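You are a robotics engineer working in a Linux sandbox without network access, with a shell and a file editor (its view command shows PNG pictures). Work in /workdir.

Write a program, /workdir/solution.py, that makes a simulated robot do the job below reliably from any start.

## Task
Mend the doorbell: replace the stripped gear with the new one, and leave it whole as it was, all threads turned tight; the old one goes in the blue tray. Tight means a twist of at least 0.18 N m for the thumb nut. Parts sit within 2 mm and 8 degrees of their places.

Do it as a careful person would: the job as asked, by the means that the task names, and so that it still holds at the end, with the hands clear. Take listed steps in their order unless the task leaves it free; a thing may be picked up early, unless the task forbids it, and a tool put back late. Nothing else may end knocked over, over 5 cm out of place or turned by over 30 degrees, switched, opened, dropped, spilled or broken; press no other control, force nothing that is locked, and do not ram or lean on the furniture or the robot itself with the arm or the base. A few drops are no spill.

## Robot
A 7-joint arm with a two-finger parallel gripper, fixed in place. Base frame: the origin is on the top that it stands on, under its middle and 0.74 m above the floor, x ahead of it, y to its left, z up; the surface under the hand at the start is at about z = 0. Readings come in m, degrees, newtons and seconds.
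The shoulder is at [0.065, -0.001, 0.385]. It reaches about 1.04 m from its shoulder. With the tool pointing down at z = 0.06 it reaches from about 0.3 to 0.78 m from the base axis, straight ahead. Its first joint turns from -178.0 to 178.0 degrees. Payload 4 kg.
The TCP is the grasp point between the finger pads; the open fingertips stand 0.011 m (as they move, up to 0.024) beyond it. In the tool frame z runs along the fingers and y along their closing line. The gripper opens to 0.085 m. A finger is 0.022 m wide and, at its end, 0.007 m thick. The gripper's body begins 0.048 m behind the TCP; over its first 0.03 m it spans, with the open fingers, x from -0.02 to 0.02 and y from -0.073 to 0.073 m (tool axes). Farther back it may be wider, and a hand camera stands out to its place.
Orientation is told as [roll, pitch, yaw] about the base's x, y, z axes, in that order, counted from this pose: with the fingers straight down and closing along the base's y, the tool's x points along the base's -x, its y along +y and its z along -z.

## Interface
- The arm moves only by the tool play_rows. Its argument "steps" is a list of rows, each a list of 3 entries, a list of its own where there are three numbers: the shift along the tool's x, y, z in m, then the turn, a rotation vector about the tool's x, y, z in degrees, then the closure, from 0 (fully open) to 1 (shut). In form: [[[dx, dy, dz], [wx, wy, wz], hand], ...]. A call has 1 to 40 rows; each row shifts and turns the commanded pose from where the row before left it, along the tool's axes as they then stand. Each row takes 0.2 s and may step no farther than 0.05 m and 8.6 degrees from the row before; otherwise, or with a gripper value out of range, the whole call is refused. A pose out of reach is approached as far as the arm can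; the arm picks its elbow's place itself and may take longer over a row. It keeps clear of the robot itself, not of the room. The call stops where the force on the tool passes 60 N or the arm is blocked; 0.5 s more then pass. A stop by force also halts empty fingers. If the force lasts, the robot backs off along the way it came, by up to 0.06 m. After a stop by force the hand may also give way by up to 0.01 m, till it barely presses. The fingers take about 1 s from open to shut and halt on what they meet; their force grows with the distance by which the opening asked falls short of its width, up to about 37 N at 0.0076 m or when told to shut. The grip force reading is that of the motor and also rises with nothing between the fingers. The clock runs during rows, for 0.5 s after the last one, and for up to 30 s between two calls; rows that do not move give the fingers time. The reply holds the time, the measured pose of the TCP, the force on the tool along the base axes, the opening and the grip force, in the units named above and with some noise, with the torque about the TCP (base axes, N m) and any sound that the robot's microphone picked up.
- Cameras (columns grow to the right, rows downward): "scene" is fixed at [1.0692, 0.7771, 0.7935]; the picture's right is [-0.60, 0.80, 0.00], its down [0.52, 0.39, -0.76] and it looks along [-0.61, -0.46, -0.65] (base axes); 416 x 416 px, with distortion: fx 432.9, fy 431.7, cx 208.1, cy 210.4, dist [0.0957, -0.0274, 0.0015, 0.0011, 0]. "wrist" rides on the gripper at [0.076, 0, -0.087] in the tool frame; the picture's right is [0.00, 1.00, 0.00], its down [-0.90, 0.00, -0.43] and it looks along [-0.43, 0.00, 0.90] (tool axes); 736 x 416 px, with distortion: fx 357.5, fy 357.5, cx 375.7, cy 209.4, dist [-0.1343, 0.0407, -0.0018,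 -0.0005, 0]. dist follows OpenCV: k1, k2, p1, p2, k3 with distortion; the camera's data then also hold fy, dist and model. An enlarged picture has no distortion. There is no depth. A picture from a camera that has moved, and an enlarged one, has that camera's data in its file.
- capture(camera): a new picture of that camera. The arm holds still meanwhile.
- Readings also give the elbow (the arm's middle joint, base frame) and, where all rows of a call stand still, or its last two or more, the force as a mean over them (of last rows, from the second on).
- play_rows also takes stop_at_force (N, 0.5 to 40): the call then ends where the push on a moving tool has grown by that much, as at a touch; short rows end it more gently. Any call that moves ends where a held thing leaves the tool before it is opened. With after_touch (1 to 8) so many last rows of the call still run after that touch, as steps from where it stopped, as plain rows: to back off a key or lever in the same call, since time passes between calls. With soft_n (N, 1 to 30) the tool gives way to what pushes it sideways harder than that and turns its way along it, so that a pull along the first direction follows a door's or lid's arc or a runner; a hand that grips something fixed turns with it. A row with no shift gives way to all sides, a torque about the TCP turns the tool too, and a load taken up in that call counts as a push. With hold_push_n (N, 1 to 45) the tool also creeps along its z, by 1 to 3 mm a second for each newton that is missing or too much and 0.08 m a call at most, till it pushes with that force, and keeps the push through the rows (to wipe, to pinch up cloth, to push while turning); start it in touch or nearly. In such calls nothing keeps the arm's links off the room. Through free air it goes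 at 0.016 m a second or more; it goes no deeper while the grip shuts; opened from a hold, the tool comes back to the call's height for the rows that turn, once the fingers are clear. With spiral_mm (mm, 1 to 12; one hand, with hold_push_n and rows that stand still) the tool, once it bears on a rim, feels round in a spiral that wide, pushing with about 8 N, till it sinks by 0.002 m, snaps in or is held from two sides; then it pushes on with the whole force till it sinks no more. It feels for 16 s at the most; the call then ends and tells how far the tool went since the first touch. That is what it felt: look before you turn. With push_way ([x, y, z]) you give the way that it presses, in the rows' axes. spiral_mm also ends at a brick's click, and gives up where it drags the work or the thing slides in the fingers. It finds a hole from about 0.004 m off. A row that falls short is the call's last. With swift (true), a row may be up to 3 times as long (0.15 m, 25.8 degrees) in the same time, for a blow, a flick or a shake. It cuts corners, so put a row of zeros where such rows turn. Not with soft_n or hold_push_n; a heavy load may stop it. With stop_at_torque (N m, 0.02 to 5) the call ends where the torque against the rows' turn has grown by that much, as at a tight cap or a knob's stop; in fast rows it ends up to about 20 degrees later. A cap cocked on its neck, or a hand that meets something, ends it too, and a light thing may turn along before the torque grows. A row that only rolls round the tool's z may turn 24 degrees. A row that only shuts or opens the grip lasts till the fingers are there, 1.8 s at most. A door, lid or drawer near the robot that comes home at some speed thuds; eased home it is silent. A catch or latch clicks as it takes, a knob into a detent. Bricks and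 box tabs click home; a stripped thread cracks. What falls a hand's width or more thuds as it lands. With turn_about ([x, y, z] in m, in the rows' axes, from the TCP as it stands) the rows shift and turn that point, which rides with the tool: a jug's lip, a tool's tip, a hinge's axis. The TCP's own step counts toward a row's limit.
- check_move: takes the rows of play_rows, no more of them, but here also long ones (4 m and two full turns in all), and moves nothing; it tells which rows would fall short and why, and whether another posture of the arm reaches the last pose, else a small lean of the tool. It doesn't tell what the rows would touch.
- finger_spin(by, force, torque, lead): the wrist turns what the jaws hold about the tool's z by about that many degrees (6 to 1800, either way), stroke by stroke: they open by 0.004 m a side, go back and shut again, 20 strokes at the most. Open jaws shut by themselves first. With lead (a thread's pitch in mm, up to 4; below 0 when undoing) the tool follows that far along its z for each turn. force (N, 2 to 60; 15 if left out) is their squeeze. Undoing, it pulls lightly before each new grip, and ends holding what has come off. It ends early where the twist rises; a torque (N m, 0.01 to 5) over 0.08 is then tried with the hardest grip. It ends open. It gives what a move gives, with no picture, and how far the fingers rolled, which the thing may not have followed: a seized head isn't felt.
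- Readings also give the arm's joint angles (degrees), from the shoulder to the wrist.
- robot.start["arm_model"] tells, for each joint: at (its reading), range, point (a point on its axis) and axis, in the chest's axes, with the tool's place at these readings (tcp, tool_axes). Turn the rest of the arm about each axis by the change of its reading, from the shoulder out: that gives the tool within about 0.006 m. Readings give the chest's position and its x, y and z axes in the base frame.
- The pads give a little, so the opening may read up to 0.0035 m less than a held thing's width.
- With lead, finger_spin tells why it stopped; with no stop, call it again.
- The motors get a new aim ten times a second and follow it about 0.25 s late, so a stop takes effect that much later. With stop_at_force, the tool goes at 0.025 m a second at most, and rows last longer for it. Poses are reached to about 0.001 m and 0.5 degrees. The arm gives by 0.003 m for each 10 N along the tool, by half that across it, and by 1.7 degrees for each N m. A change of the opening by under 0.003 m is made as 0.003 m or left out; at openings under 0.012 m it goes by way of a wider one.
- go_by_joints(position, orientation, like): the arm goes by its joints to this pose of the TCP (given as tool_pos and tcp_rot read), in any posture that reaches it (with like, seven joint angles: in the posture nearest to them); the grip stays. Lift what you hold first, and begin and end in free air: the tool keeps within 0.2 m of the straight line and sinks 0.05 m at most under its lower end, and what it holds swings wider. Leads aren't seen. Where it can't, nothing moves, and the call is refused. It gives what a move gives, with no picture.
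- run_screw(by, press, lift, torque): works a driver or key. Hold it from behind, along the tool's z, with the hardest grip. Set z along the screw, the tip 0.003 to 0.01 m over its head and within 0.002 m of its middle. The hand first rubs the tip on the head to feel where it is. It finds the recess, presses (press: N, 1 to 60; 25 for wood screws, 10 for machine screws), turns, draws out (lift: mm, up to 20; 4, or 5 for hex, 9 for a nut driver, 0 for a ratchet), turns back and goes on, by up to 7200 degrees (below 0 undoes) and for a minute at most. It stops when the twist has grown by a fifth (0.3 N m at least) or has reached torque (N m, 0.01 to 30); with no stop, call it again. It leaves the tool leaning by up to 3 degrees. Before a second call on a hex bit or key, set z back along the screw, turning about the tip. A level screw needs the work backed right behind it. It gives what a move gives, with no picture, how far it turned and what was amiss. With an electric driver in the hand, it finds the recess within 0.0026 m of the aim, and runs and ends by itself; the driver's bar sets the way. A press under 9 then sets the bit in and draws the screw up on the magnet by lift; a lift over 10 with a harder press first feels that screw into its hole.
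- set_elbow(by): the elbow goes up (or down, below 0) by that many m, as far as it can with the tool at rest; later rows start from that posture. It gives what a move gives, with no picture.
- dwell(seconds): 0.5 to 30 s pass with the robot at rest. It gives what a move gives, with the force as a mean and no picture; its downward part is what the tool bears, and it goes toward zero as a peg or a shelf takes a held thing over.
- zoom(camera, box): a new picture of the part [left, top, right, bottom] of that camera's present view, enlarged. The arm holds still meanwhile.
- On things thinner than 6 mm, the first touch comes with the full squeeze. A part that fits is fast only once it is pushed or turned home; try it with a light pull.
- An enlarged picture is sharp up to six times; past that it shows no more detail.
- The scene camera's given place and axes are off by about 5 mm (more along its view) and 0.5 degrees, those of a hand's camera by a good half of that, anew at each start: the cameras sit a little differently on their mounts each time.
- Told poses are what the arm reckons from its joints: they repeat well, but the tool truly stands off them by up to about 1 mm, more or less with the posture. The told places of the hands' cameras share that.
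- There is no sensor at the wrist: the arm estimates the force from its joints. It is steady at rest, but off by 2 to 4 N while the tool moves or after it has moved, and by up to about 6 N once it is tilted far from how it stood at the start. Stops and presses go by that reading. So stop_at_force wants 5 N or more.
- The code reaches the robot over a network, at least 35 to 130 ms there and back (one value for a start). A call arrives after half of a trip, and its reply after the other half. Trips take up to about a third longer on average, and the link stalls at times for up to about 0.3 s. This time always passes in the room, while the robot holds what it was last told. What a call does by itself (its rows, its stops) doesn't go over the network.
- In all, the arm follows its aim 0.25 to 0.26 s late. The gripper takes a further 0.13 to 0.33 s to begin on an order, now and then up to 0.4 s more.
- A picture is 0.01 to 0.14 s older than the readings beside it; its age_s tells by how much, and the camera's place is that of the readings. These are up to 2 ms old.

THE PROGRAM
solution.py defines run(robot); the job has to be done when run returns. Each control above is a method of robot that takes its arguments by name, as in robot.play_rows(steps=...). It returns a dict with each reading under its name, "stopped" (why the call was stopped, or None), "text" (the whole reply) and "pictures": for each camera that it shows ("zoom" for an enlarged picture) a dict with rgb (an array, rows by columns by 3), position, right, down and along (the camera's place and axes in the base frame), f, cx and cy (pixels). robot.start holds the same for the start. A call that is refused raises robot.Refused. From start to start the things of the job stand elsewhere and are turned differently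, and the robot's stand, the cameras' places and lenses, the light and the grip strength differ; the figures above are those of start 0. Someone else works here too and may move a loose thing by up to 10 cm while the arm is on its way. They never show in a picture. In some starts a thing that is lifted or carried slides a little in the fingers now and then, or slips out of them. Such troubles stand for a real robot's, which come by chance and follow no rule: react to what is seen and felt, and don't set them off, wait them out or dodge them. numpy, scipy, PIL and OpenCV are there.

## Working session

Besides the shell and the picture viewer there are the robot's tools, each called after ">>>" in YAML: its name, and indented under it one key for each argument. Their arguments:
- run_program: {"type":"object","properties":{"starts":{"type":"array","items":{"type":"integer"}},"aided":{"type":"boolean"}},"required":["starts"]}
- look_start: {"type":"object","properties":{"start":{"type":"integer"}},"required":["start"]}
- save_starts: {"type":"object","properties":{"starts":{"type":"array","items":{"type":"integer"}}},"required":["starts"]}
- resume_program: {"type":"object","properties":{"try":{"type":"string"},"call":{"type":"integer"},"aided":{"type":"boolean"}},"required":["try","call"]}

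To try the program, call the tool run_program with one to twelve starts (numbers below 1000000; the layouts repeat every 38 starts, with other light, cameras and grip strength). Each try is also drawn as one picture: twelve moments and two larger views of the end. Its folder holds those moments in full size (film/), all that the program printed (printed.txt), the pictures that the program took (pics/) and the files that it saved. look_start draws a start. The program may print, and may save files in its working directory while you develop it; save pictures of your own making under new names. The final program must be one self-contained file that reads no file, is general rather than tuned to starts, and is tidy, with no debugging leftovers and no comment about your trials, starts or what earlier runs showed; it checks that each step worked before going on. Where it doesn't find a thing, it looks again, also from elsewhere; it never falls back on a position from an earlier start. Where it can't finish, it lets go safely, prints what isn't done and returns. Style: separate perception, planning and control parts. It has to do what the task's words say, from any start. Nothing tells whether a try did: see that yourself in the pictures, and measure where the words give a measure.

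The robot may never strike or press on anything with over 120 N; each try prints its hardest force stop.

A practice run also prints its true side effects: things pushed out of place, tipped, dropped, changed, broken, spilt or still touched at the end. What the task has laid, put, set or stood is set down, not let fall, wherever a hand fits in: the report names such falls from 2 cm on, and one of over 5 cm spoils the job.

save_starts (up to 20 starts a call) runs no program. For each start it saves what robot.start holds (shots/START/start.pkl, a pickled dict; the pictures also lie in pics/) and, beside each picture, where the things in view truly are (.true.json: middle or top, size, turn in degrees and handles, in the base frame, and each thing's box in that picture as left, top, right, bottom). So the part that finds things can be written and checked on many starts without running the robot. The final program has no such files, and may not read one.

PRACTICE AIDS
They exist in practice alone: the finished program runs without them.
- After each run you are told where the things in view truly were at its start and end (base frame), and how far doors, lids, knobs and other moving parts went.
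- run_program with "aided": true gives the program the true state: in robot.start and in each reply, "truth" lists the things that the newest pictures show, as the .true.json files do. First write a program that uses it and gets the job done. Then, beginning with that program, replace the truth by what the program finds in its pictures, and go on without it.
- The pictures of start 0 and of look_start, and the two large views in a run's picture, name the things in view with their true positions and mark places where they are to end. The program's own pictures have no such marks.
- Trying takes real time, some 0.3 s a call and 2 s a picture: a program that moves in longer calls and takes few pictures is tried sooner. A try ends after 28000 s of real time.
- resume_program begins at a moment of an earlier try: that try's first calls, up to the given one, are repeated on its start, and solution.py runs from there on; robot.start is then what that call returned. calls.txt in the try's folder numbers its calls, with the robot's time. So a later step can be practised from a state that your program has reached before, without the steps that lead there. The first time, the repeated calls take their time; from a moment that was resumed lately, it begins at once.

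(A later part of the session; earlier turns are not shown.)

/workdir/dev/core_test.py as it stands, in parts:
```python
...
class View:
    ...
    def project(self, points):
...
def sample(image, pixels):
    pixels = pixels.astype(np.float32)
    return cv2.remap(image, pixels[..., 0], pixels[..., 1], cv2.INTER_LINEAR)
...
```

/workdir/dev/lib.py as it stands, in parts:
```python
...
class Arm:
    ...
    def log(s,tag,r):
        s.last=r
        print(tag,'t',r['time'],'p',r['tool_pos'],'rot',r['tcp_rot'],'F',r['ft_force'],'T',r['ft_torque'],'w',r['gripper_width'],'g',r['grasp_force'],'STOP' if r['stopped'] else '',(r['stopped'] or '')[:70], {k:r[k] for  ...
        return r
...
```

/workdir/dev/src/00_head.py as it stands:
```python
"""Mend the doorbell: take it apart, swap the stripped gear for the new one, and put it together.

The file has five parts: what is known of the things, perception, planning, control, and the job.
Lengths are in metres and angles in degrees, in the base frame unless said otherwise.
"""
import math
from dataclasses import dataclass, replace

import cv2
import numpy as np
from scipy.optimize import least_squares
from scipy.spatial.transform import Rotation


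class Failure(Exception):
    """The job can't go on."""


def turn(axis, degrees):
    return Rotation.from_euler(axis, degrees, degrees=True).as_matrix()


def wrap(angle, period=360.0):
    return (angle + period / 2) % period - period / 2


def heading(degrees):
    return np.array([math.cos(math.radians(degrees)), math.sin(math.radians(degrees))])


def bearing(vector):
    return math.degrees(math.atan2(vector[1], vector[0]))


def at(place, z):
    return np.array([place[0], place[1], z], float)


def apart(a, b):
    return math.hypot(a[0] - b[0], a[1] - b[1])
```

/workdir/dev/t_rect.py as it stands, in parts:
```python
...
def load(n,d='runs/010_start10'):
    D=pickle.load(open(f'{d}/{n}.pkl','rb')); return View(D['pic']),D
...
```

View /workdir/dev/a.png

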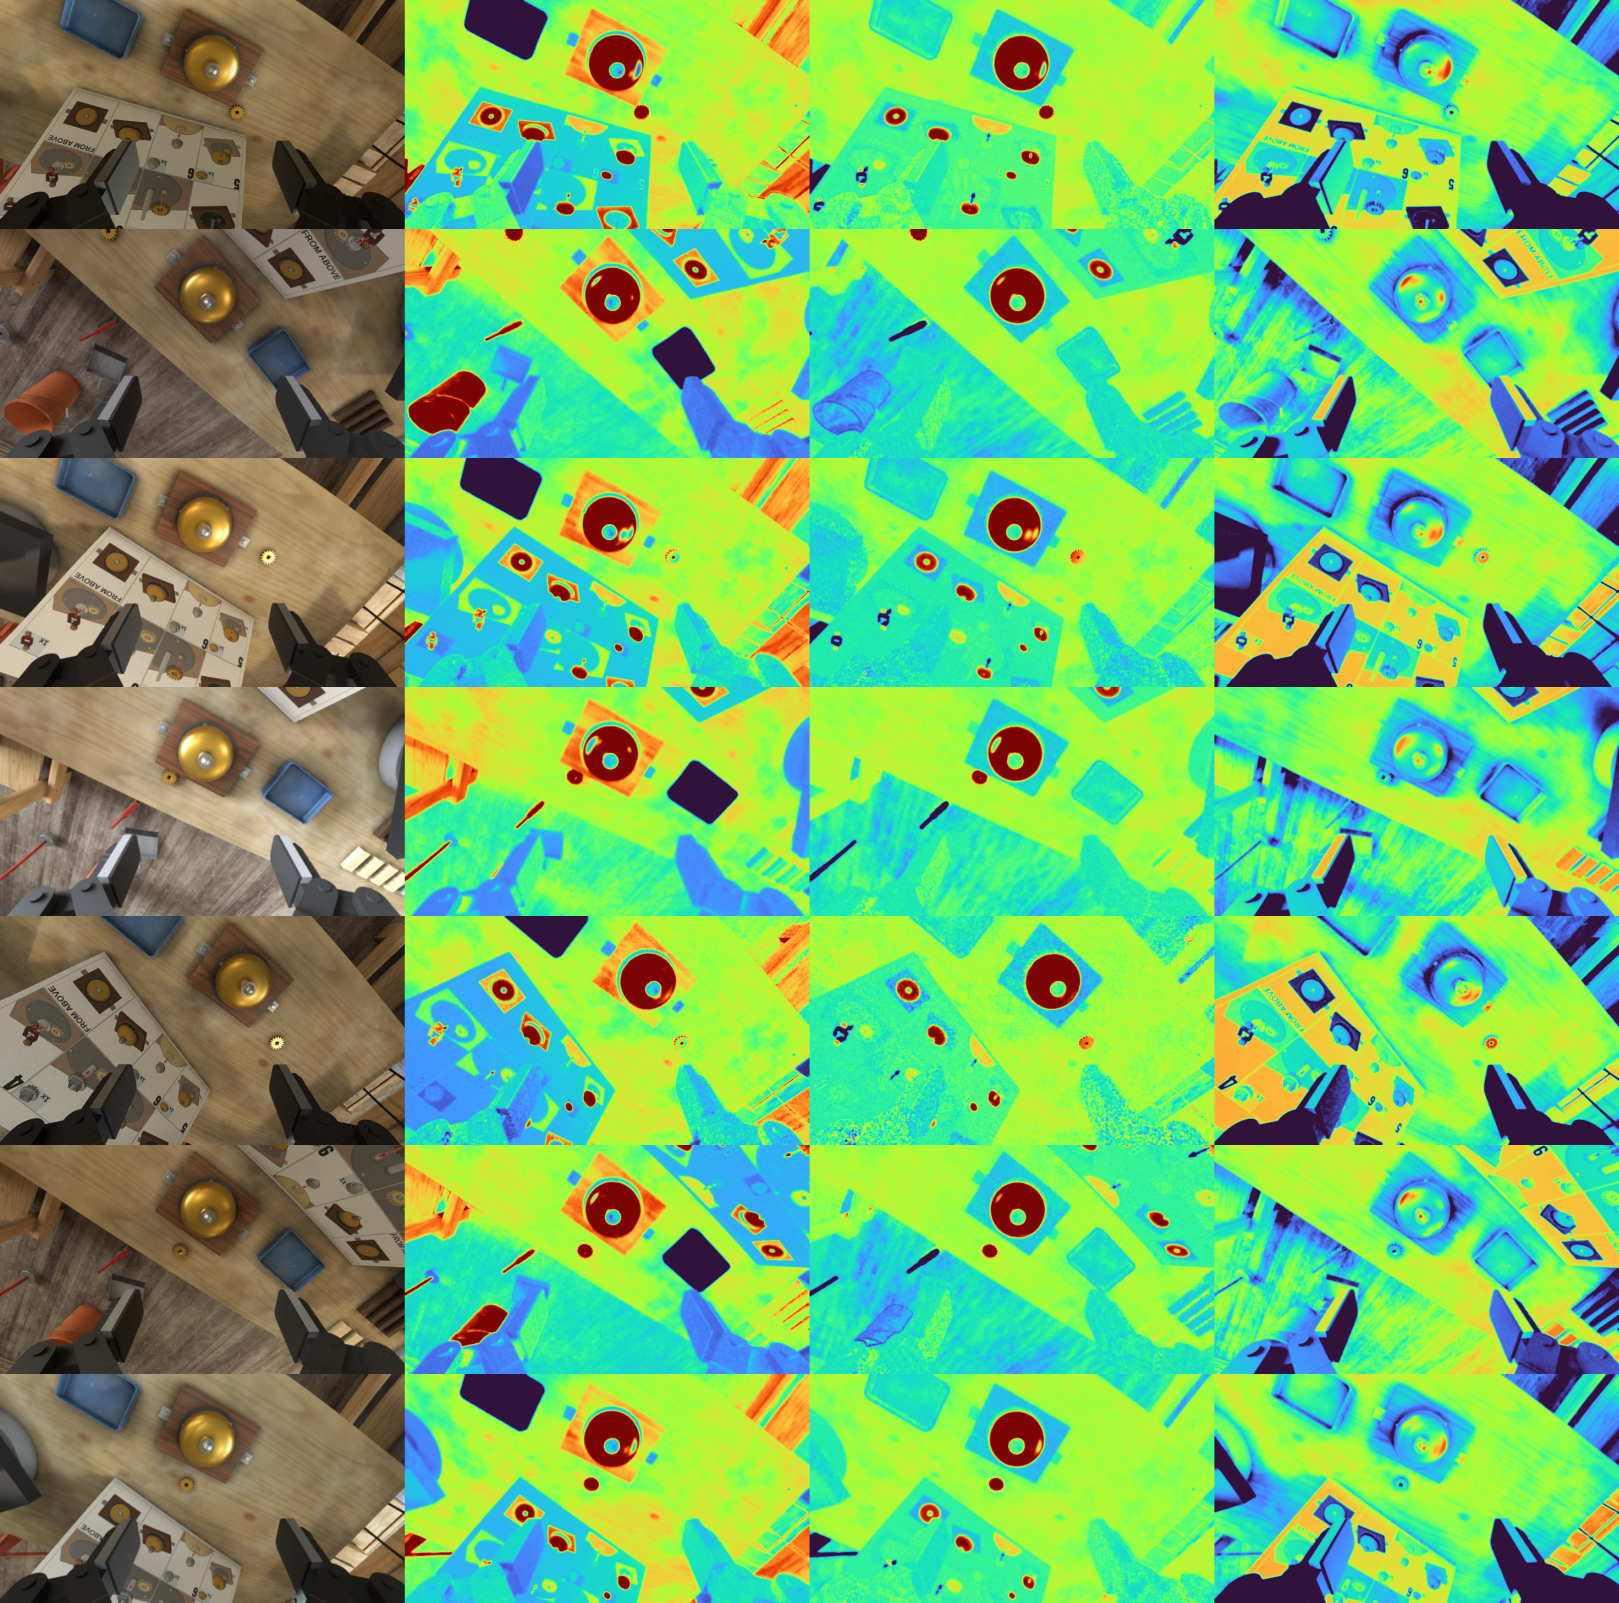

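```bash
cd /workdir
cat > dev/src/10_things.py <<'E'
# ---------------------------------------------------------------------------------------------
# What is known of the things. An outline has one row for each point on an edge: its place, the
# edge's way, and, for an edge that the part itself hides from behind, the way that it faces.
# A part's origin is the middle of its foot.
# ---------------------------------------------------------------------------------------------

def chain(corners, z, low=False, step=0.001):
    corners = np.asarray(corners, float)
    rows = []
    for a, b in zip(corners, np.roll(corners, -1, 0)):
        length = np.linalg.norm(b - a)
        way = (b - a) / length
        facing = (way[1], -way[0], 0) if low else (0, 0, 0)
        count = max(1, round(length / step))
        rows += [(*(a + (b - a) * (i + 0.5) / count), z, *way, 0, *facing) for i in range(count)]
    return np.array(rows)


def polygon(radius, sides, z, low=False, phase=0.0, step=0.001, x=0.0):
    corners = [radius * heading(phase + 360 * i / sides) + (x, 0) for i in range(sides)]
    return chain(corners, z, low, step)


def ring(radius, z, low=False, sides=48, x=0.0):
    return polygon(radius / math.cos(math.pi / sides), sides, z, low, step=1.0, x=x)


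def square(side, z, low=False, step=0.001):
    return polygon(side / math.sqrt(2), 4, z, low, 45, step)


def gear_outline():
    flank = [(0.0133, 0.0015), (0.0157, 0.00135), (0.018, 0.00035)]
    tooth = [(x, -y) for x, y in flank] + flank[::-1]
    teeth = [turn("z", 22.5 * i)[:2, :2] @ corner for i in range(16) for corner in tooth]
    return np.vstack([chain(teeth, 0.008, step=0.003), square(0.0096, 0.008, step=0.0008),
                      square(0.0074, 0.007, step=0.0008)])


@dataclass(frozen=True, eq=False)
class Part:
    name: str
    outline: np.ndarray
    symmetry: float     # the outline repeats after this turn
    grips: tuple        # turns from the part's x to the tool's x at which it can be gripped
    colour: str
    radius: float
    height: float
    seat_z: float       # of its foot, in the whole bell
    clear_z: float      # of its foot, just free of what it is put on
    grip_z: float       # of the TCP over its foot
    width: float        # between the fingers
    opening: float      # of the fingers on their way to it and from it


ANY_WAY = tuple(range(0, 360, 15))
NUT = Part("thumb nut", np.vstack([polygon(0.013, 12, 0.015), polygon(0.013, 12, 0.005, True)]),
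           30, ANY_WAY, "steel", 0.013, 0.025, 0.082, 0.0915, 0.0268, 0.026, 0.038)
GONG = Part("gong", np.vstack([ring(0.012, 0.046), ring(0.013, 0.045), ring(0.013, 0.036, True),
                               ring(0.0032, 0.046, sides=16)]),
            0, ANY_WAY, "brass", 0.053, 0.046, 0.036, 0.0915, 0.0612, 0.026, 0.042)
STRIKER = Part("striker", np.vstack([square(0.028, 0.0093), square(0.0212, 0.010),
                                     square(0.0186, 0.0088), square(0.028, 0.0007, True),
                                     ring(0.003, 0.009, sides=24, x=0.034),
                                     ring(0.003, 0.009, sides=24, x=-0.034)]),
               180, (0, 180), "red", 0.042, 0.010, 0.040, 0.0915, 0.026, 0.028, 0.042)
PINION = Part("pinion", np.vstack([ring(0.017, 0.0125, sides=72), ring(0.00745, 0.023),
                                   square(0.018, 0.022), square(0.016, 0.023),
                                   square(0.018, 0.013, True)]),
              90, (0, 90, 180, 270), "steel", 0.017, 0.023, 0.027, 0.0915, 0.0385, 0.018, 0.033)
NEW_GEAR = Part("new gear", gear_outline(), 90, tuple(22.5 * i for i in range(16)), "brass",
                0.018, 0.008, 0.027, 0.037, 0.0245, 0.0355, 0.049)
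OLD_GEAR = replace(NEW_GEAR, name="stripped gear", colour="brown")

GEAR_DISTANCE = 0.029           # from the post to the gear's spindle
POST_TOP = 0.092
BOARD_RADIUS = 0.125            # with its tabs
PITCH = 0.001                   # of the nut's thread
THREAD_TURN = 6 * 360           # from tight to free
TIGHT = 0.3                     # N m asked for, with room over the 0.18 that the job needs
TRAY_SIZE = (0.14, 0.10)
TRAY_FLOOR, TRAY_RIM = 0.004, 0.025
SHEET_WIDTH, SHEET_HEIGHT = 0.42, 0.265     # the leaflet, which leans back on a stand
SHEET_LEAN, SHEET_DEPTH = 0.134, 0.195


@dataclass(frozen=True, eq=False)
class Pose:
    p: np.ndarray
    R: np.ndarray

    @staticmethod
    def flat(place, z, yaw=0.0):
        return Pose(at(place, z), turn("z", yaw))

    @property
    def yaw(self):
        return bearing(self.R[:, 0])

    @property
    def lean(self):
        return math.degrees(math.acos(min(1.0, abs(self.R[2, 2]))))

    def __matmul__(self, other):
        return Pose(self.p + self.R @ other.p, self.R @ other.R)

    def inverse(self):
        return Pose(-self.R.T @ self.p, self.R.T)

    def shifted(self, x=0.0, y=0.0, z=0.0):
        return Pose(self.p + (x, y, z), self.R)

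    def lifted_to(self, z):
        return Pose(at(self.p, z), self.R)

    def place(self, points):
        return self.p + points @ self.R.T


E
cat > dev/t_scene.py <<'E'
exec(open('/workdir/dev/core_test.py').read())
import pickle,json
def hues(rgb):
    L=np.log(cv2.GaussianBlur(rgb.astype(np.float32),(0,0),1.0)+4)
    return np.dstack([L[...,0]-L[...,2],L[...,1]-(L[...,0]+L[...,2])/2,L.mean(2)])
for s in range(38):
    st=pickle.load(open(f'shots/{s}/start.pkl','rb')); v=View(st['pictures']['scene'])
    g=[t for t in json.load(open(f'shots/{s}/pics/000_scene.true.json'))['things'] if t['name']=='brass gong'][0]['centre']
    h=hues(v.rgb); tint=h[...,1]; gold=((tint>np.percentile(tint,75)+0.08)&(h[...,2]>np.median(h[...,2])-0.8)).astype(np.float32)
    ax=np.arange(-0.9,0.9,0.004); X,Y=np.meshgrid(ax,ax); m=sample(gold,v.project(np.stack([X,Y,X*0+0.055],-1)))
    k=cv2.getStructuringElement(cv2.MORPH_ELLIPSE,(25,25)).astype(np.float32); r=cv2.filter2D(m,-1,k/k.sum())
    r[np.hypot(X,Y)>0.85]=0
    o=[]
    for i in range(2):
        j=np.unravel_index(r.argmax(),r.shape); o.append((round(float(r[j]),2),round(apart((X[j],Y[j]),g),3))); r[np.hypot(X-X[j],Y-Y[j])<0.1]=0
    print(s,o,end=' | ' if s%3<2 else '\n')
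E
python dev/t_scene.py
```

```text
0 [(0.95, 0.014), (0.56, 1.15)] | 1 [(0.95, 0.018), (0.21, 0.259)] | 2 [(1.0, 1.24), (1.0, 1.396)]
3 [(0.91, 0.004), (0.16, 0.246)] | 4 [(1.0, 1.348), (0.99, 0.009)] | 5 [(0.94, 0.004), (0.2, 0.248)]
6 [(0.96, 1.264), (0.94, 0.016)] | 7 [(0.96, 0.023), (0.25, 1.101)] | 8 [(0.91, 0.013), (0.32, 1.143)]
9 [(0.89, 0.01), (0.38, 1.151)] | 10 [(0.99, 0.014), (0.32, 1.152)] | 11 [(0.95, 1.162), (0.91, 0.012)]
12 [(0.97, 0.028), (0.45, 1.082)] | 13 [(1.0, 1.265), (0.97, 1.386)] | 14 [(0.98, 0.014), (0.61, 1.302)]
15 [(1.0, 0.01), (0.42, 1.17)] | 16 [(0.98, 0.008), (0.23, 0.294)] | 17 [(0.93, 0.006), (0.22, 0.297)]
18 [(0.9, 0.018), (0.3, 1.121)] | 19 [(0.91, 0.022), (0.21, 0.251)] | 20 [(0.95, 0.027), (0.4, 1.078)]
21 [(0.96, 0.014), (0.27, 1.064)] | 22 [(1.0, 1.349), (1.0, 0.017)] | 23 [(0.92, 0.022), (0.21, 0.197)]
24 [(0.93, 0.028), (0.49, 1.083)] | 25 [(0.88, 0.012), (0.2, 1.094)] | 26 [(0.95, 0.021), (0.26, 0.314)]
27 [(0.91, 0.018), (0.42, 1.111)] | 28 [(0.92, 0.029), (0.31, 1.088)] | 29 [(0.95, 0.016), (0.2, 0.187)]
30 [(0.92, 0.021), (0.26, 1.139)] | 31 [(0.9, 0.018), (0.8, 1.162)] | 32 [(0.94, 0.009), (0.16, 0.217)]
33 [(0.97, 0.022), (0.49, 1.161)] | 34 [(0.96, 0.023), (0.42, 1.102)] | 35 [(0.92, 0.021), (0.24, 0.308)]
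36 [(0.99, 1.282), (0.94, 0.01)] | 37 [(0.95, 0.003), (0.28, 1.132)] | 
```

```bash
cd /workdir; cat > dev/t_scene.py <<'E'
exec(open('/workdir/dev/core_test.py').read())
import pickle,json
def hues(rgb):
    L=np.log(cv2.GaussianBlur(rgb.astype(np.float32),(0,0),1.0)+4)
    return np.dstack([L[...,0]-L[...,2],L[...,1]-(L[...,0]+L[...,2])/2,L.mean(2)])
def share(m,r0,r1,cell):
    n=int(r1/cell); d=np.hypot(*np.mgrid[-n:n+1,-n:n+1])*cell; k=((d>=r0)&(d<=r1)).astype(np.float32)
    return cv2.filter2D(m.astype(np.float32),-1,k/k.sum(),borderType=cv2.BORDER_CONSTANT)
for s in range(38):
    st=pickle.load(open(f'shots/{s}/start.pkl','rb')); v=View(st['pictures']['scene'])
    g=[t for t in json.load(open(f'shots/{s}/pics/000_scene.true.json'))['things'] if t['name']=='brass gong'][0]['centre']
    h=hues(v.rgb); tint=h[...,1]; gold=((tint>np.percentile(tint,75)+0.08)).astype(np.float32)
    brown=((tint<np.percentile(tint,75)-0.04)&(h[...,0]>np.percentile(h[...,0],75))).astype(np.float32)
    ax=np.arange(-0.9,0.9,0.004); X,Y=np.meshgrid(ax,ax); m=sample(gold,v.project(np.stack([X,Y,X*0+0.05],-1)));b=sample(brown,v.project(np.stack([X,Y,X*0+0.02],-1)))
    r=(share(m,0,0.05,0.004)-share(m,0.07,0.11,0.004))*np.sqrt(np.maximum(share(b,0.06,0.1,0.004),0)+0.02)
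    r[np.hypot(X,Y)>0.85]=0
    o=[]
    for i in range(2):
        j=np.unravel_index(r.argmax(),r.shape); o.append((round(float(r[j]),2),round(apart((X[j],Y[j]),g),3))); r[np.hypot(X-X[j],Y-Y[j])<0.1]=0
    print(s,o,end=' | ' if s%3<2 else '\n')
E
python dev/t_scene.py
```

```text
0 [(0.64, 0.003), (0.05, 1.098)] | 1 [(0.63, 0.003), (0.06, 0.259)] | 2 [(0.66, 0.014), (0.41, 1.253)]
3 [(0.67, 0.009), (0.04, 0.153)] | 4 [(0.64, 0.012), (0.14, 1.3)] | 5 [(0.64, 0.013), (0.06, 0.251)]
6 [(0.61, 0.004), (0.34, 1.262)] | 7 [(0.64, 0.013), (0.08, 0.343)] | 8 [(0.63, 0.002), (0.06, 0.253)]
9 [(0.67, 0.004), (0.05, 0.285)] | 10 [(0.69, 0.004), (0.09, 0.317)] | 11 [(0.68, 0.006), (0.08, 1.122)]
12 [(0.66, 0.014), (0.1, 1.381)] | 13 [(0.66, 0.001), (0.42, 1.363)] | 14 [(0.66, 0.002), (0.38, 1.317)]
15 [(0.69, 0.01), (0.07, 0.419)] | 16 [(0.67, 0.006), (0.07, 0.295)] | 17 [(0.66, 0.006), (0.06, 0.297)]
18 [(0.61, 0.009), (0.04, 0.183)] | 19 [(0.63, 0.012), (0.06, 0.255)] | 20 [(0.64, 0.01), (0.06, 0.184)]
21 [(0.65, 0.006), (0.06, 0.221)] | 22 [(0.68, 0.008), (0.31, 1.408)] | 23 [(0.63, 0.012), (0.06, 0.206)]
24 [(0.61, 0.017), (0.06, 0.32)] | 25 [(0.62, 0.006), (0.04, 0.382)] | 26 [(0.63, 0.003), (0.08, 0.321)]
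27 [(0.65, 0.013), (0.04, 0.249)] | 28 [(0.65, 0.013), (0.04, 1.097)] | 29 [(0.64, 0.004), (0.06, 0.175)]
30 [(0.64, 0.013), (0.06, 0.261)] | 31 [(0.65, 0.009), (0.1, 1.184)] | 32 [(0.64, 0.008), (0.04, 0.221)]
33 [(0.64, 0.009), (0.05, 0.342)] | 34 [(0.64, 0.011), (0.12, 1.282)] | 35 [(0.65, 0.006), (0.07, 0.305)]
36 [(0.65, 0.006), (0.33, 1.3)] | 37 [(0.66, 0.016), (0.05, 0.38)] | 
```

```bash
cd /workdir; for r in 007 008 009; do echo "== $r"; sed -n '/^def run/,$p' runs/${r}_start10/solution.py; cut -c1-215 runs/${r}_start10/printed.txt | grep -v TRUE | tail -22; done
```

```text
== 007
def run(robot):
    a=Arm(robot,clos(0.039))
    n=np.array([0.566,-0.127,0.094])
    sc=robot.capture(camera='scene')['pictures']['scene']
    a.move([0.5658,-0.127,0.115],down(-30))
    for i in range(4):
        r=robot.finger_spin(by=-720,force=30,lead=-1.0); a.log('spin',r); print(r['text'][-100:]); tr(r,'thumb nut')
        if r['gripper_width']<0.03: break
    a.sync(); a.grip(1.)
    a.move(a.p+[0,0,0.04],step=0.01,stop_at_force=10)
    z=zoom_at(robot,'scene',sc,n+[0,0,0.01],35); tr(z)
    r=robot.capture(camera='wrist')
spin t 330.6 p [0.5653, -0.1279, 0.1176] rot [0.3, 0.0, 8.7] F [-1.0, -1.2, 0.2] T [0.08, 0.01, 0.22] w 0.0389 g 0.0   {'fingers rolled': -581.0, 'strokes': 5}
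8]
chest axes: [[1.0, 0.0, 0.0], [0.0, 1.0, 0.0], [0.0, 0.0, 1.0]]
fingers rolled: -581.0
strokes: 5
spin t 394.0 p [0.5652, -0.1278, 0.1182] rot [0.4, 0.5, 7.7] F [-2.0, 0.7, 0.7] T [-0.08, -0.35, 0.03] w 0.0389 g 0.0   {'fingers rolled': -541.0, 'strokes': 5}
8]
chest axes: [[1.0, 0.0, 0.0], [0.0, 1.0, 0.0], [0.0, 0.0, 1.0]]
fingers rolled: -541.0
strokes: 5
spin t 473.4 p [0.5651, -0.1277, 0.1191] rot [0.2, 0.0, -162.8] F [-0.6, -0.1, -0.8] T [-0.05, -0.12, 0.02] w 0.0389 g 0.1   {'fingers rolled': -372.0, 'strokes': 7}
8]
chest axes: [[1.0, 0.0, 0.0], [0.0, 1.0, 0.0], [0.0, 0.0, 1.0]]
fingers rolled: -372.0
strokes: 7
spin t 542.1 p [0.5643, -0.1281, 0.1222] rot [0.4, -0.7, 5.0] F [-0.4, -0.7, -0.8] T [0.06, 0.08, 0.2] w 0.0389 g 0.1   {'fingers rolled': -711.0, 'strokes': 6}
8]
chest axes: [[1.0, 0.0, 0.0], [0.0, 1.0, 0.0], [0.0, 0.0, 1.0]]
fingers rolled: -711.0
strokes: 6
grip t 543.7 p [0.5643, -0.1281, 0.1222] rot [0.4, -0.7, 5.0] F [-0.3, -0.8, -0.7] T [0.08, 0.09, 0.2] w 0.026 g 37.8   {}
move[ 0.5643 -0.1281  0.1622] t 544.8 p [0.5642, -0.1282, 0.1224] rot [0.4, -0.7, 5.0] F [-0.7, -0.1, -0.2] T [-0.07, -0.13, 0.09] w 0.026 g 37.9 STOP stopped in row 2: the force on the tool changed by as much as wa
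== 008
def run(robot):
    a=Arm(robot,clos(0.039))
    n=np.array([0.566,-0.127,0.094])
    sc=robot.capture(camera='scene')['pictures']['scene']
    a.move([0.5658,-0.127,0.115],down(-100))
    a.grip(1.)
    for i in range(1,5):
        r=a.move(a.p,down(-100+8*i),still=2); tr(r,'thumb nut')
    for i in range(1,6):
        r=a.move(a.p+[0,0,0.001],still=2); tr(r,'thumb nut')
    for i in range(1,4):
        r=a.move(a.p,down(-68+8*i),still=2); tr(r,'thumb nut')
    z=zoom_at(robot,'scene',sc,n+[0,0,0.01],35); tr(z)
move[ 0.5658 -0.127   0.115 ] t 264.4 p [0.5661, -0.1271, 0.1153] rot [0.0, -0.2, -100.2] F [-0.2, 1.2, -1.8] T [-0.17, 0.13, 0.1] w 0.0396 g 0.1   {}
grip t 265.9 p [0.5653, -0.1271, 0.1154] rot [-0.1, -0.2, -100.2] F [-2.0, 1.5, -1.4] T [-0.12, 0.25, 0.05] w 0.026 g 38.1   {}
move[ 0.5658 -0.127   0.115 ] t 267.3 p [0.5652, -0.1268, 0.1153] rot [-0.1, 0.2, -92.4] F [-4.6, 0.2, -0.1] T [0.06, -0.21, -0.19] w 0.0256 g 38.1   {}
move[ 0.5658 -0.127   0.115 ] t 268.5 p [0.5651, -0.1263, 0.1151] rot [-0.3, 0.2, -84.8] F [-3.1, 0.6, 1.3] T [0.14, 0.45, -0.12] w 0.026 g 37.8   {}
move[ 0.5658 -0.127   0.115 ] t 269.7 p [0.5649, -0.1268, 0.115] rot [-0.1, 0.1, -76.3] F [-4.9, 0.1, -0.2] T [0.02, -0.06, 0.08] w 0.026 g 37.7   {}
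move[ 0.5658 -0.127   0.115 ] t 270.8 p [0.5649, -0.1273, 0.1149] rot [-0.3, 0.1, -68.4] F [-5.1, -0.7, 0.9] T [-0.09, 0.08, -0.24] w 0.0256 g 37.8   {}
move[ 0.5658 -0.127   0.116 ] t 272.0 p [0.5649, -0.1273, 0.1149] rot [-0.3, 0.1, -68.4] F [-4.4, -1.0, 0.2] T [-0.09, 0.1, -0.2] w 0.0256 g 37.9   {}
move[ 0.5658 -0.127   0.117 ] t 273.2 p [0.5654, -0.1273, 0.1163] rot [-0.3, 0.1, -68.0] F [-3.6, -0.9, -1.1] T [-0.15, 0.25, 0.03] w 0.0256 g 37.6   {}
move[ 0.5658 -0.127   0.118 ] t 274.4 p [0.5664, -0.127, 0.1184] rot [-0.2, 0.1, -68.1] F [-1.6, -0.5, -2.1] T [0.02, 0.02, 0.14] w 0.0256 g 38.0   {}
move[ 0.5658 -0.127   0.119 ] t 275.5 p [0.5663, -0.127, 0.1189] rot [-0.2, 0.1, -68.1] F [-2.2, -0.8, -1.2] T [0.15, -0.12, 0.12] w 0.0256 g 37.7   {}
move[ 0.5658 -0.127   0.12  ] t 276.7 p [0.566, -0.1272, 0.1198] rot [-0.2, 0.1, -68.1] F [-2.0, -0.6, -0.9] T [0.02, -0.07, 0.18] w 0.0256 g 38.3   {}
move[ 0.5658 -0.127   0.12  ] t 278.1 p [0.5659, -0.1272, 0.1196] rot [-0.1, 0.1, -60.1] F [-0.5, -0.2, -0.6] T [-0.27, -0.03, -0.03] w 0.0256 g 37.8   {}
move[ 0.5658 -0.127   0.12  ] t 279.2 p [0.5659, -0.127, 0.1199] rot [-0.1, 0.1, -51.8] F [-1.3, 1.4, -2.3] T [-0.27, 0.08, 0.16] w 0.0256 g 37.5   {}
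move[ 0.5658 -0.127   0.12  ] t 280.6 p [0.566, -0.1271, 0.1197] rot [0.0, 0.0, -43.9] F [-1.8, 1.7, -1.0] T [-0.32, -0.02, 0.02] w 0.0256 g 38.3   {}
== 009
def run(robot):
    a=Arm2(robot); sc=robot.start['pictures']['scene']
    n=np.array([0.5657,-0.1273,0.094])
    P=lambda z:np.array([n[0],n[1],z])
    a.go([a.p[0],a.p[1],0.33])
    a.go(P(0.33),a.yaw_for(n,-120),hand=clos(0.036))
    z=0.109
    a.go(P(z+0.03)); a.go(P(z),step=0.01)
    for k in range(11):
        a.grip(1.,1)
        r=a.go(P(z),a.yaw+240); tr(r,'thumb nut'); z+=0.00067
        if k>=7:
            r=a.go(P(z+0.006),step=0.002,stop_at_force=7); tr(r,'thumb nut')
            if not r['stopped']: break
            a.go(P(z))
        a.grip(clos(0.036),1)
        a.go(P(z)); a.go(P(z),a.yaw-240)
    r=a.go(P(0.16)); tr(r,'thumb nut')
    a.look(a.p-[0,0,0.015],60)
    a.go([0.70,-0.15,0.16],a.yaw_for(n,90))
    a.go([0.70,-0.15,0.04])
    r=a.go([0.70,-0.15,0.015],step=0.005,stop_at_force=6); tr(r,'thumb nut')
    a.grip(clos(0.04),1)
    r=a.go([0.70,-0.15,0.16]);tr(r,'thumb nut')
    a.go(P(0.14))
    a.look(P(0.085),50)
    zoom_at(robot,'scene',sc,P(0.08),35)
    a.go(P(0.0965),step=0.01)
    a.grip(1.,1)
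    r=a.go(P(0.15),step=0.01,stop_at_force=15); tr(r)
    zoom_at(robot,'scene',sc,P(0.07),45)
    a.go(P(0.19))
    robot.capture(camera='wrist')
    a.go([0.56,-0.29,0.19])
    a.go([0.56,-0.29,0.075])
    r=a.go([0.56,-0.29,0.045],step=0.005,stop_at_force=6); tr(r)
    a.grip(clos(0.045),1)
    a.go([0.56,-0.29,0.16])
    zoom_at(robot,'scene',sc,P(0.05),35)
    a.go(P(0.135),hand=0.)
    for phi in (90,0,-90):
        a.go(a.p,a.yaw_for(n,phi)); z=a.look(P(0.05),60)
    tr(z)
grip t 129.8 p [0.5662, -0.1267, 0.097] rot [-0.1, -0.2, -104.2] F [-1.0, 0.4, -0.6] T [-0.08, 0.22, 0.16] w 0.0256 g 37.6   {}
go[ 0.5657 -0.1273  0.15  ] -104.1 t 132.6 p [0.5661, -0.1267, 0.1505] rot [0.0, -0.2, -104.2] F [0.8, -0.6, -4.2] T [0.03, 0.39, -0.01] w 0.0256 g 38.0   {}
      J [-38.3, 54.1, -43.8, 88.4, 43.1, 55.6, 56.7]
go[ 0.5657 -0.1273  0.19  ] -104.1 t 133.4 p [0.5665, -0.127, 0.1909] rot [-0.1, -0.2, -104.2] F [-0.5, 1.0, -3.1] T [-0.04, 0.15, 0.03] w 0.0256 g 37.5   {}
      J [-39.2, 50.8, -45.9, 86.5, 40.2, 60.1, 59.0]
go[ 0.56 -0.29  0.19] -104.1 t 134.9 p [0.56, -0.2888, 0.1908] rot [-0.1, 0.0, -104.2] F [0.5, 0.1, -4.7] T [-0.13, 0.3, 0.0] w 0.0256 g 37.6   {}
      J [-51.7, 56.5, -46.0, 73.2, 40.8, 66.8, 78.9]
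go[ 0.56  -0.29   0.075] -104.1 t 136.2 p [0.5599, -0.2903, 0.0765] rot [0.0, -0.2, -104.2] F [-1.5, -0.2, -1.5] T [0.05, -0.08, 0.04] w 0.0256 g 38.4   {}
      J [-50.1, 65.7, -41.0, 76.3, 47.0, 55.3, 74.9]
go[ 0.56  -0.29   0.045] -104.1 t 137.9 p [0.5606, -0.2901, 0.0611] rot [0.0, -0.2, -104.2] F [0.4, -0.5, -3.0] T [0.0, 0.33, 0.21] w 0.0256 g 37.2 STOP stopped in row 6: the force on the tool changed by as much as 
      J [-49.6, 67.1, -40.0, 76.1, 47.5, 53.9, 74.6]
grip t 139.1 p [0.5596, -0.2898, 0.0611] rot [0.0, -0.2, -104.2] F [0.7, -0.2, -1.4] T [-0.03, 0.4, 0.12] w 0.0449 g 0.0   {}
go[ 0.56 -0.29  0.16] -104.2 t 141.0 p [0.5593, -0.2903, 0.1595] rot [0.0, -0.2, -104.3] F [-1.8, -0.9, -1.3] T [0.21, -0.23, -0.1] w 0.0449 g 0.1   {}
      J [-51.1, 58.5, -43.7, 74.8, 41.7, 62.9, 78.2]
go[ 0.5657 -0.1273  0.135 ] -104.2 t 142.5 p [0.5645, -0.127, 0.1342] rot [0.0, -0.5, -104.3] F [-1.0, 2.2, -0.3] T [-0.36, -0.04, -0.11] w 0.0848 g 0.1   {}
      J [-37.2, 54.9, -41.5, 89.3, 43.4, 53.0, 56.3]
go[ 0.5657 -0.1273  0.135 ] -104.1 t 143.2 p [0.5649, -0.1272, 0.134] rot [0.0, -0.2, -104.3] F [-0.8, 1.5, -0.2] T [-0.27, -0.09, 0.02] w 0.0848 g 0.0   {}
      J [-37.4, 55.0, -41.7, 89.2, 43.3, 53.0, 56.5]
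go[ 0.5657 -0.1273  0.135 ] -194.1 t 145.2 p [0.5656, -0.1273, 0.1342] rot [0.0, -0.1, 165.7] F [-0.8, 0.3, -1.6] T [-0.13, 0.24, 0.06] w 0.0848 g 0.0   {}
      J [-8.4, 46.9, 9.7, 90.3, -10.2, 43.8, 8.3]
go[ 0.5657 -0.1273  0.135 ] -284.1 t 147.2 p [0.5658, -0.1273, 0.1338] rot [0.0, 0.0, 75.8] F [-0.7, -1.0, -0.3] T [0.14, 0.12, 0.15] w 0.0848 g 0.1   {}
      J [16.3, 58.1, 55.7, 91.5, -53.7, 60.5, -48.9]
```

```bash
cd /workdir; for r in 012; do echo "== $r"; sed -n '/^def run/,$p' runs/${r}_start10/solution.py; cut -c1-260 runs/${r}_start10/printed.txt | tail -30; done; sed -n '/^def run/,$p' runs/011_start10/solution.py | tail -22; python - <<'E'
import pickle
st=pickle.load(open('/workdir/shots/0/start.pkl','rb')); print([j['range'] for j in st['arm_model']['joints']] if 'joints' in st['arm_model'] else st['arm_model'])
E
```

```text
== 012
def run(robot):
    robot.start=robot.dwell(seconds=0.5)
    def step(d,h=1.):
        r=robot.play_rows(steps=[[[0,0,0],[0,0,d],h]]+[[[0,0,0],[0,0,0],h]]*2)
        t=truth(r,'thumb nut')
        print(d,'yaw',r['tcp_rot'][2],'Tz',r['ft_torque'][2],'w',r['gripper_width'],'nut',t['yaw'],t['centre'][2],{k:r[k] for k in r if k not in KN})
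    step(0)
    for i in range(14): step(-3)
    for i in range(30): step(3)
    for i in range(3): step(8)
    step(0,0.55); step(0,0.55)
    r=robot.finger_spin(by=60,force=30,torque=0.3,lead=1.0); print(r['text']); tr(r,'thumb nut')
3 yaw -115.6 Tz 0.3 w 0.0256 nut -10.0 0.094 {}
3 yaw -118.8 Tz 0.44 w 0.026 nut -11.0 0.094 {}
3 yaw -121.5 Tz 0.31 w 0.026 nut -12.0 0.094 {}
3 yaw -124.6 Tz 0.36 w 0.026 nut -12.0 0.094 {}
3 yaw -127.7 Tz 0.38 w 0.026 nut -12.0 0.094 {}
3 yaw -130.9 Tz 0.25 w 0.0256 nut -12.0 0.094 {}
3 yaw -133.6 Tz 0.17 w 0.0256 nut -12.0 0.094 {}
3 yaw -136.4 Tz 0.24 w 0.0256 nut -13.0 0.094 {}
3 yaw -139.7 Tz 0.43 w 0.0256 nut -13.0 0.094 {}
8 yaw -147.6 Tz 0.24 w 0.026 nut -13.0 0.094 {}
8 yaw -155.7 Tz 0.23 w 0.0256 nut -13.0 0.094 {}
8 yaw -163.6 Tz 0.43 w 0.0256 nut -13.0 0.094 {}
0 yaw -163.6 Tz 0.21 w 0.0384 nut -13.0 0.094 {}
0 yaw -163.6 Tz 0.22 w 0.0384 nut -13.0 0.094 {}
time: 511.7
tool_pos: [0.5654, -0.1278, 0.1109]
tcp_rot: [0.1, -0.2, 174.9]
ft_force: [-1.0, 0.6, -1.3]
mean force: [-0.92, 0.56, -1.35]
ft_torque: [-0.11, 0.02, 0.14]
gripper_width: 0.0389
grasp_force: 0.1
joint angles: [-12.9, 49.2, 2.3, 90.5, -2.5, 40.6, 11.2]
elbow: [0.3689, -0.0769, 0.6598]
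chest position: [-0.0, 0.0, 0.3848]
chest axes: [[1.0, 0.0, 0.0], [0.0, 1.0, 0.0], [0.0, 0.0, 1.0]]
fingers rolled: 21.0
strokes: 2
stopped: the twist at the wrist rose to the torque asked for
   TRUE thumb nut [0.566, -0.127, 0.094] -14.0 0 [0.082, 0.106]
        S=lambda z:np.array([src[0],src[1],z]); D=lambda z:np.array([dst[0],dst[1],z])
        a.go(S(max(0.135,a.p[2])),yaw,hand=clos(w)); a.go(S(zg+0.02)); a.go(S(zg),step=0.01)
        r=a.grip(1.,1); tr(r,name)
        a.go(S(carry)); a.go(D(carry),yaw2); r=a.go(D(zhi)); tr(r,name)
        r=a.go(D(zend-0.004),step=0.003,stop_at_force=8,tag='INS'); tr(r,name)
        if rel:
            r=a.grip(clos(w),1); a.go(D(0.14)); r=zoom_at(robot,'scene',sc,D(0.05),35); tr(r,name)
    fit('new gear',(0.687,-0.348),-198,0.0245,0.05,(n[0]+0.0205,n[1]-0.0205),-225,0.067,0.0515)
    fit('steel pinion',(0.7193,-0.2508),-135,0.0385,0.032,n,-135,0.135,0.0655,carry=0.14)
    fit('red striker',(0.6601,-0.2196),-135,0.026,0.04,n,-135,0.08,0.066)
    fit('brass gong',(0.5603,-0.2905),-105,0.0612,0.04,n,-105,0.115,0.097,carry=0.17)
    fit('thumb nut',(0.7017,-0.1492),-105,0.0268,0.04,n,-75,0.125,0.1148,carry=0.14,rel=False)
    P=lambda z:np.array([n[0],n[1],z])
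    z=a.p[2]-0.001
    a.go(P(z))
    for k in range(11):
        r=a.go(P(z),a.yaw-240,stop_at_torque=0.3,tag='TURN'); tr(r,'thumb nut')
        if r['stopped']: print(r['text']); break
        z=max(0.1088,z-0.00067)
        a.grip(clos(0.036),1)
        a.go(P(z),a.yaw+240)
        a.grip(1.,1)
{'at': [80.19, 21.47, -4.7, 88.2, 1.79, 70.4, 94.93], 'range': [[-175.0, 175.0], [-126.0, 126.0], [-175.0, 175.0], [2.0, 145.0], [-175.0, 175.0], [-117.0, 117.0], [-175.0, 175.0]], 'point': [[0.06, 0.0, -0.1283], [0.0653, -0.0009, 0.0], [0.0847, 0.0739, 0.1958], [0.0915, 0.1503, 0.3918], [0.1016, 0.3466, 0.3221], [0.1098, 0.4461, 0.2866], [0.1095, 0.4461, 0.1192]], 'axis': [[0.0, 0.0, 1.0], [-0.9854, 0.1703, 0.0], [-0.0623, -0.3606, -0.9306], [-0.9951, 0.0946, 0.03], [-0.0791, -0.9388, 0.3352], [-0.9965, 0.0842, 0.0005], [0.0005, -0.0003, 1.0]], 'slides': [False, False, False, False, False, False, False], 'tcp': [0.1095, 0.4462, -0.0229], 'tool_axes': [[-1.0, -0.0017, 0.0005], [-0.0017, 1.0, 0.0003], [-0.0005, 0.0003, -1.0]]}
```

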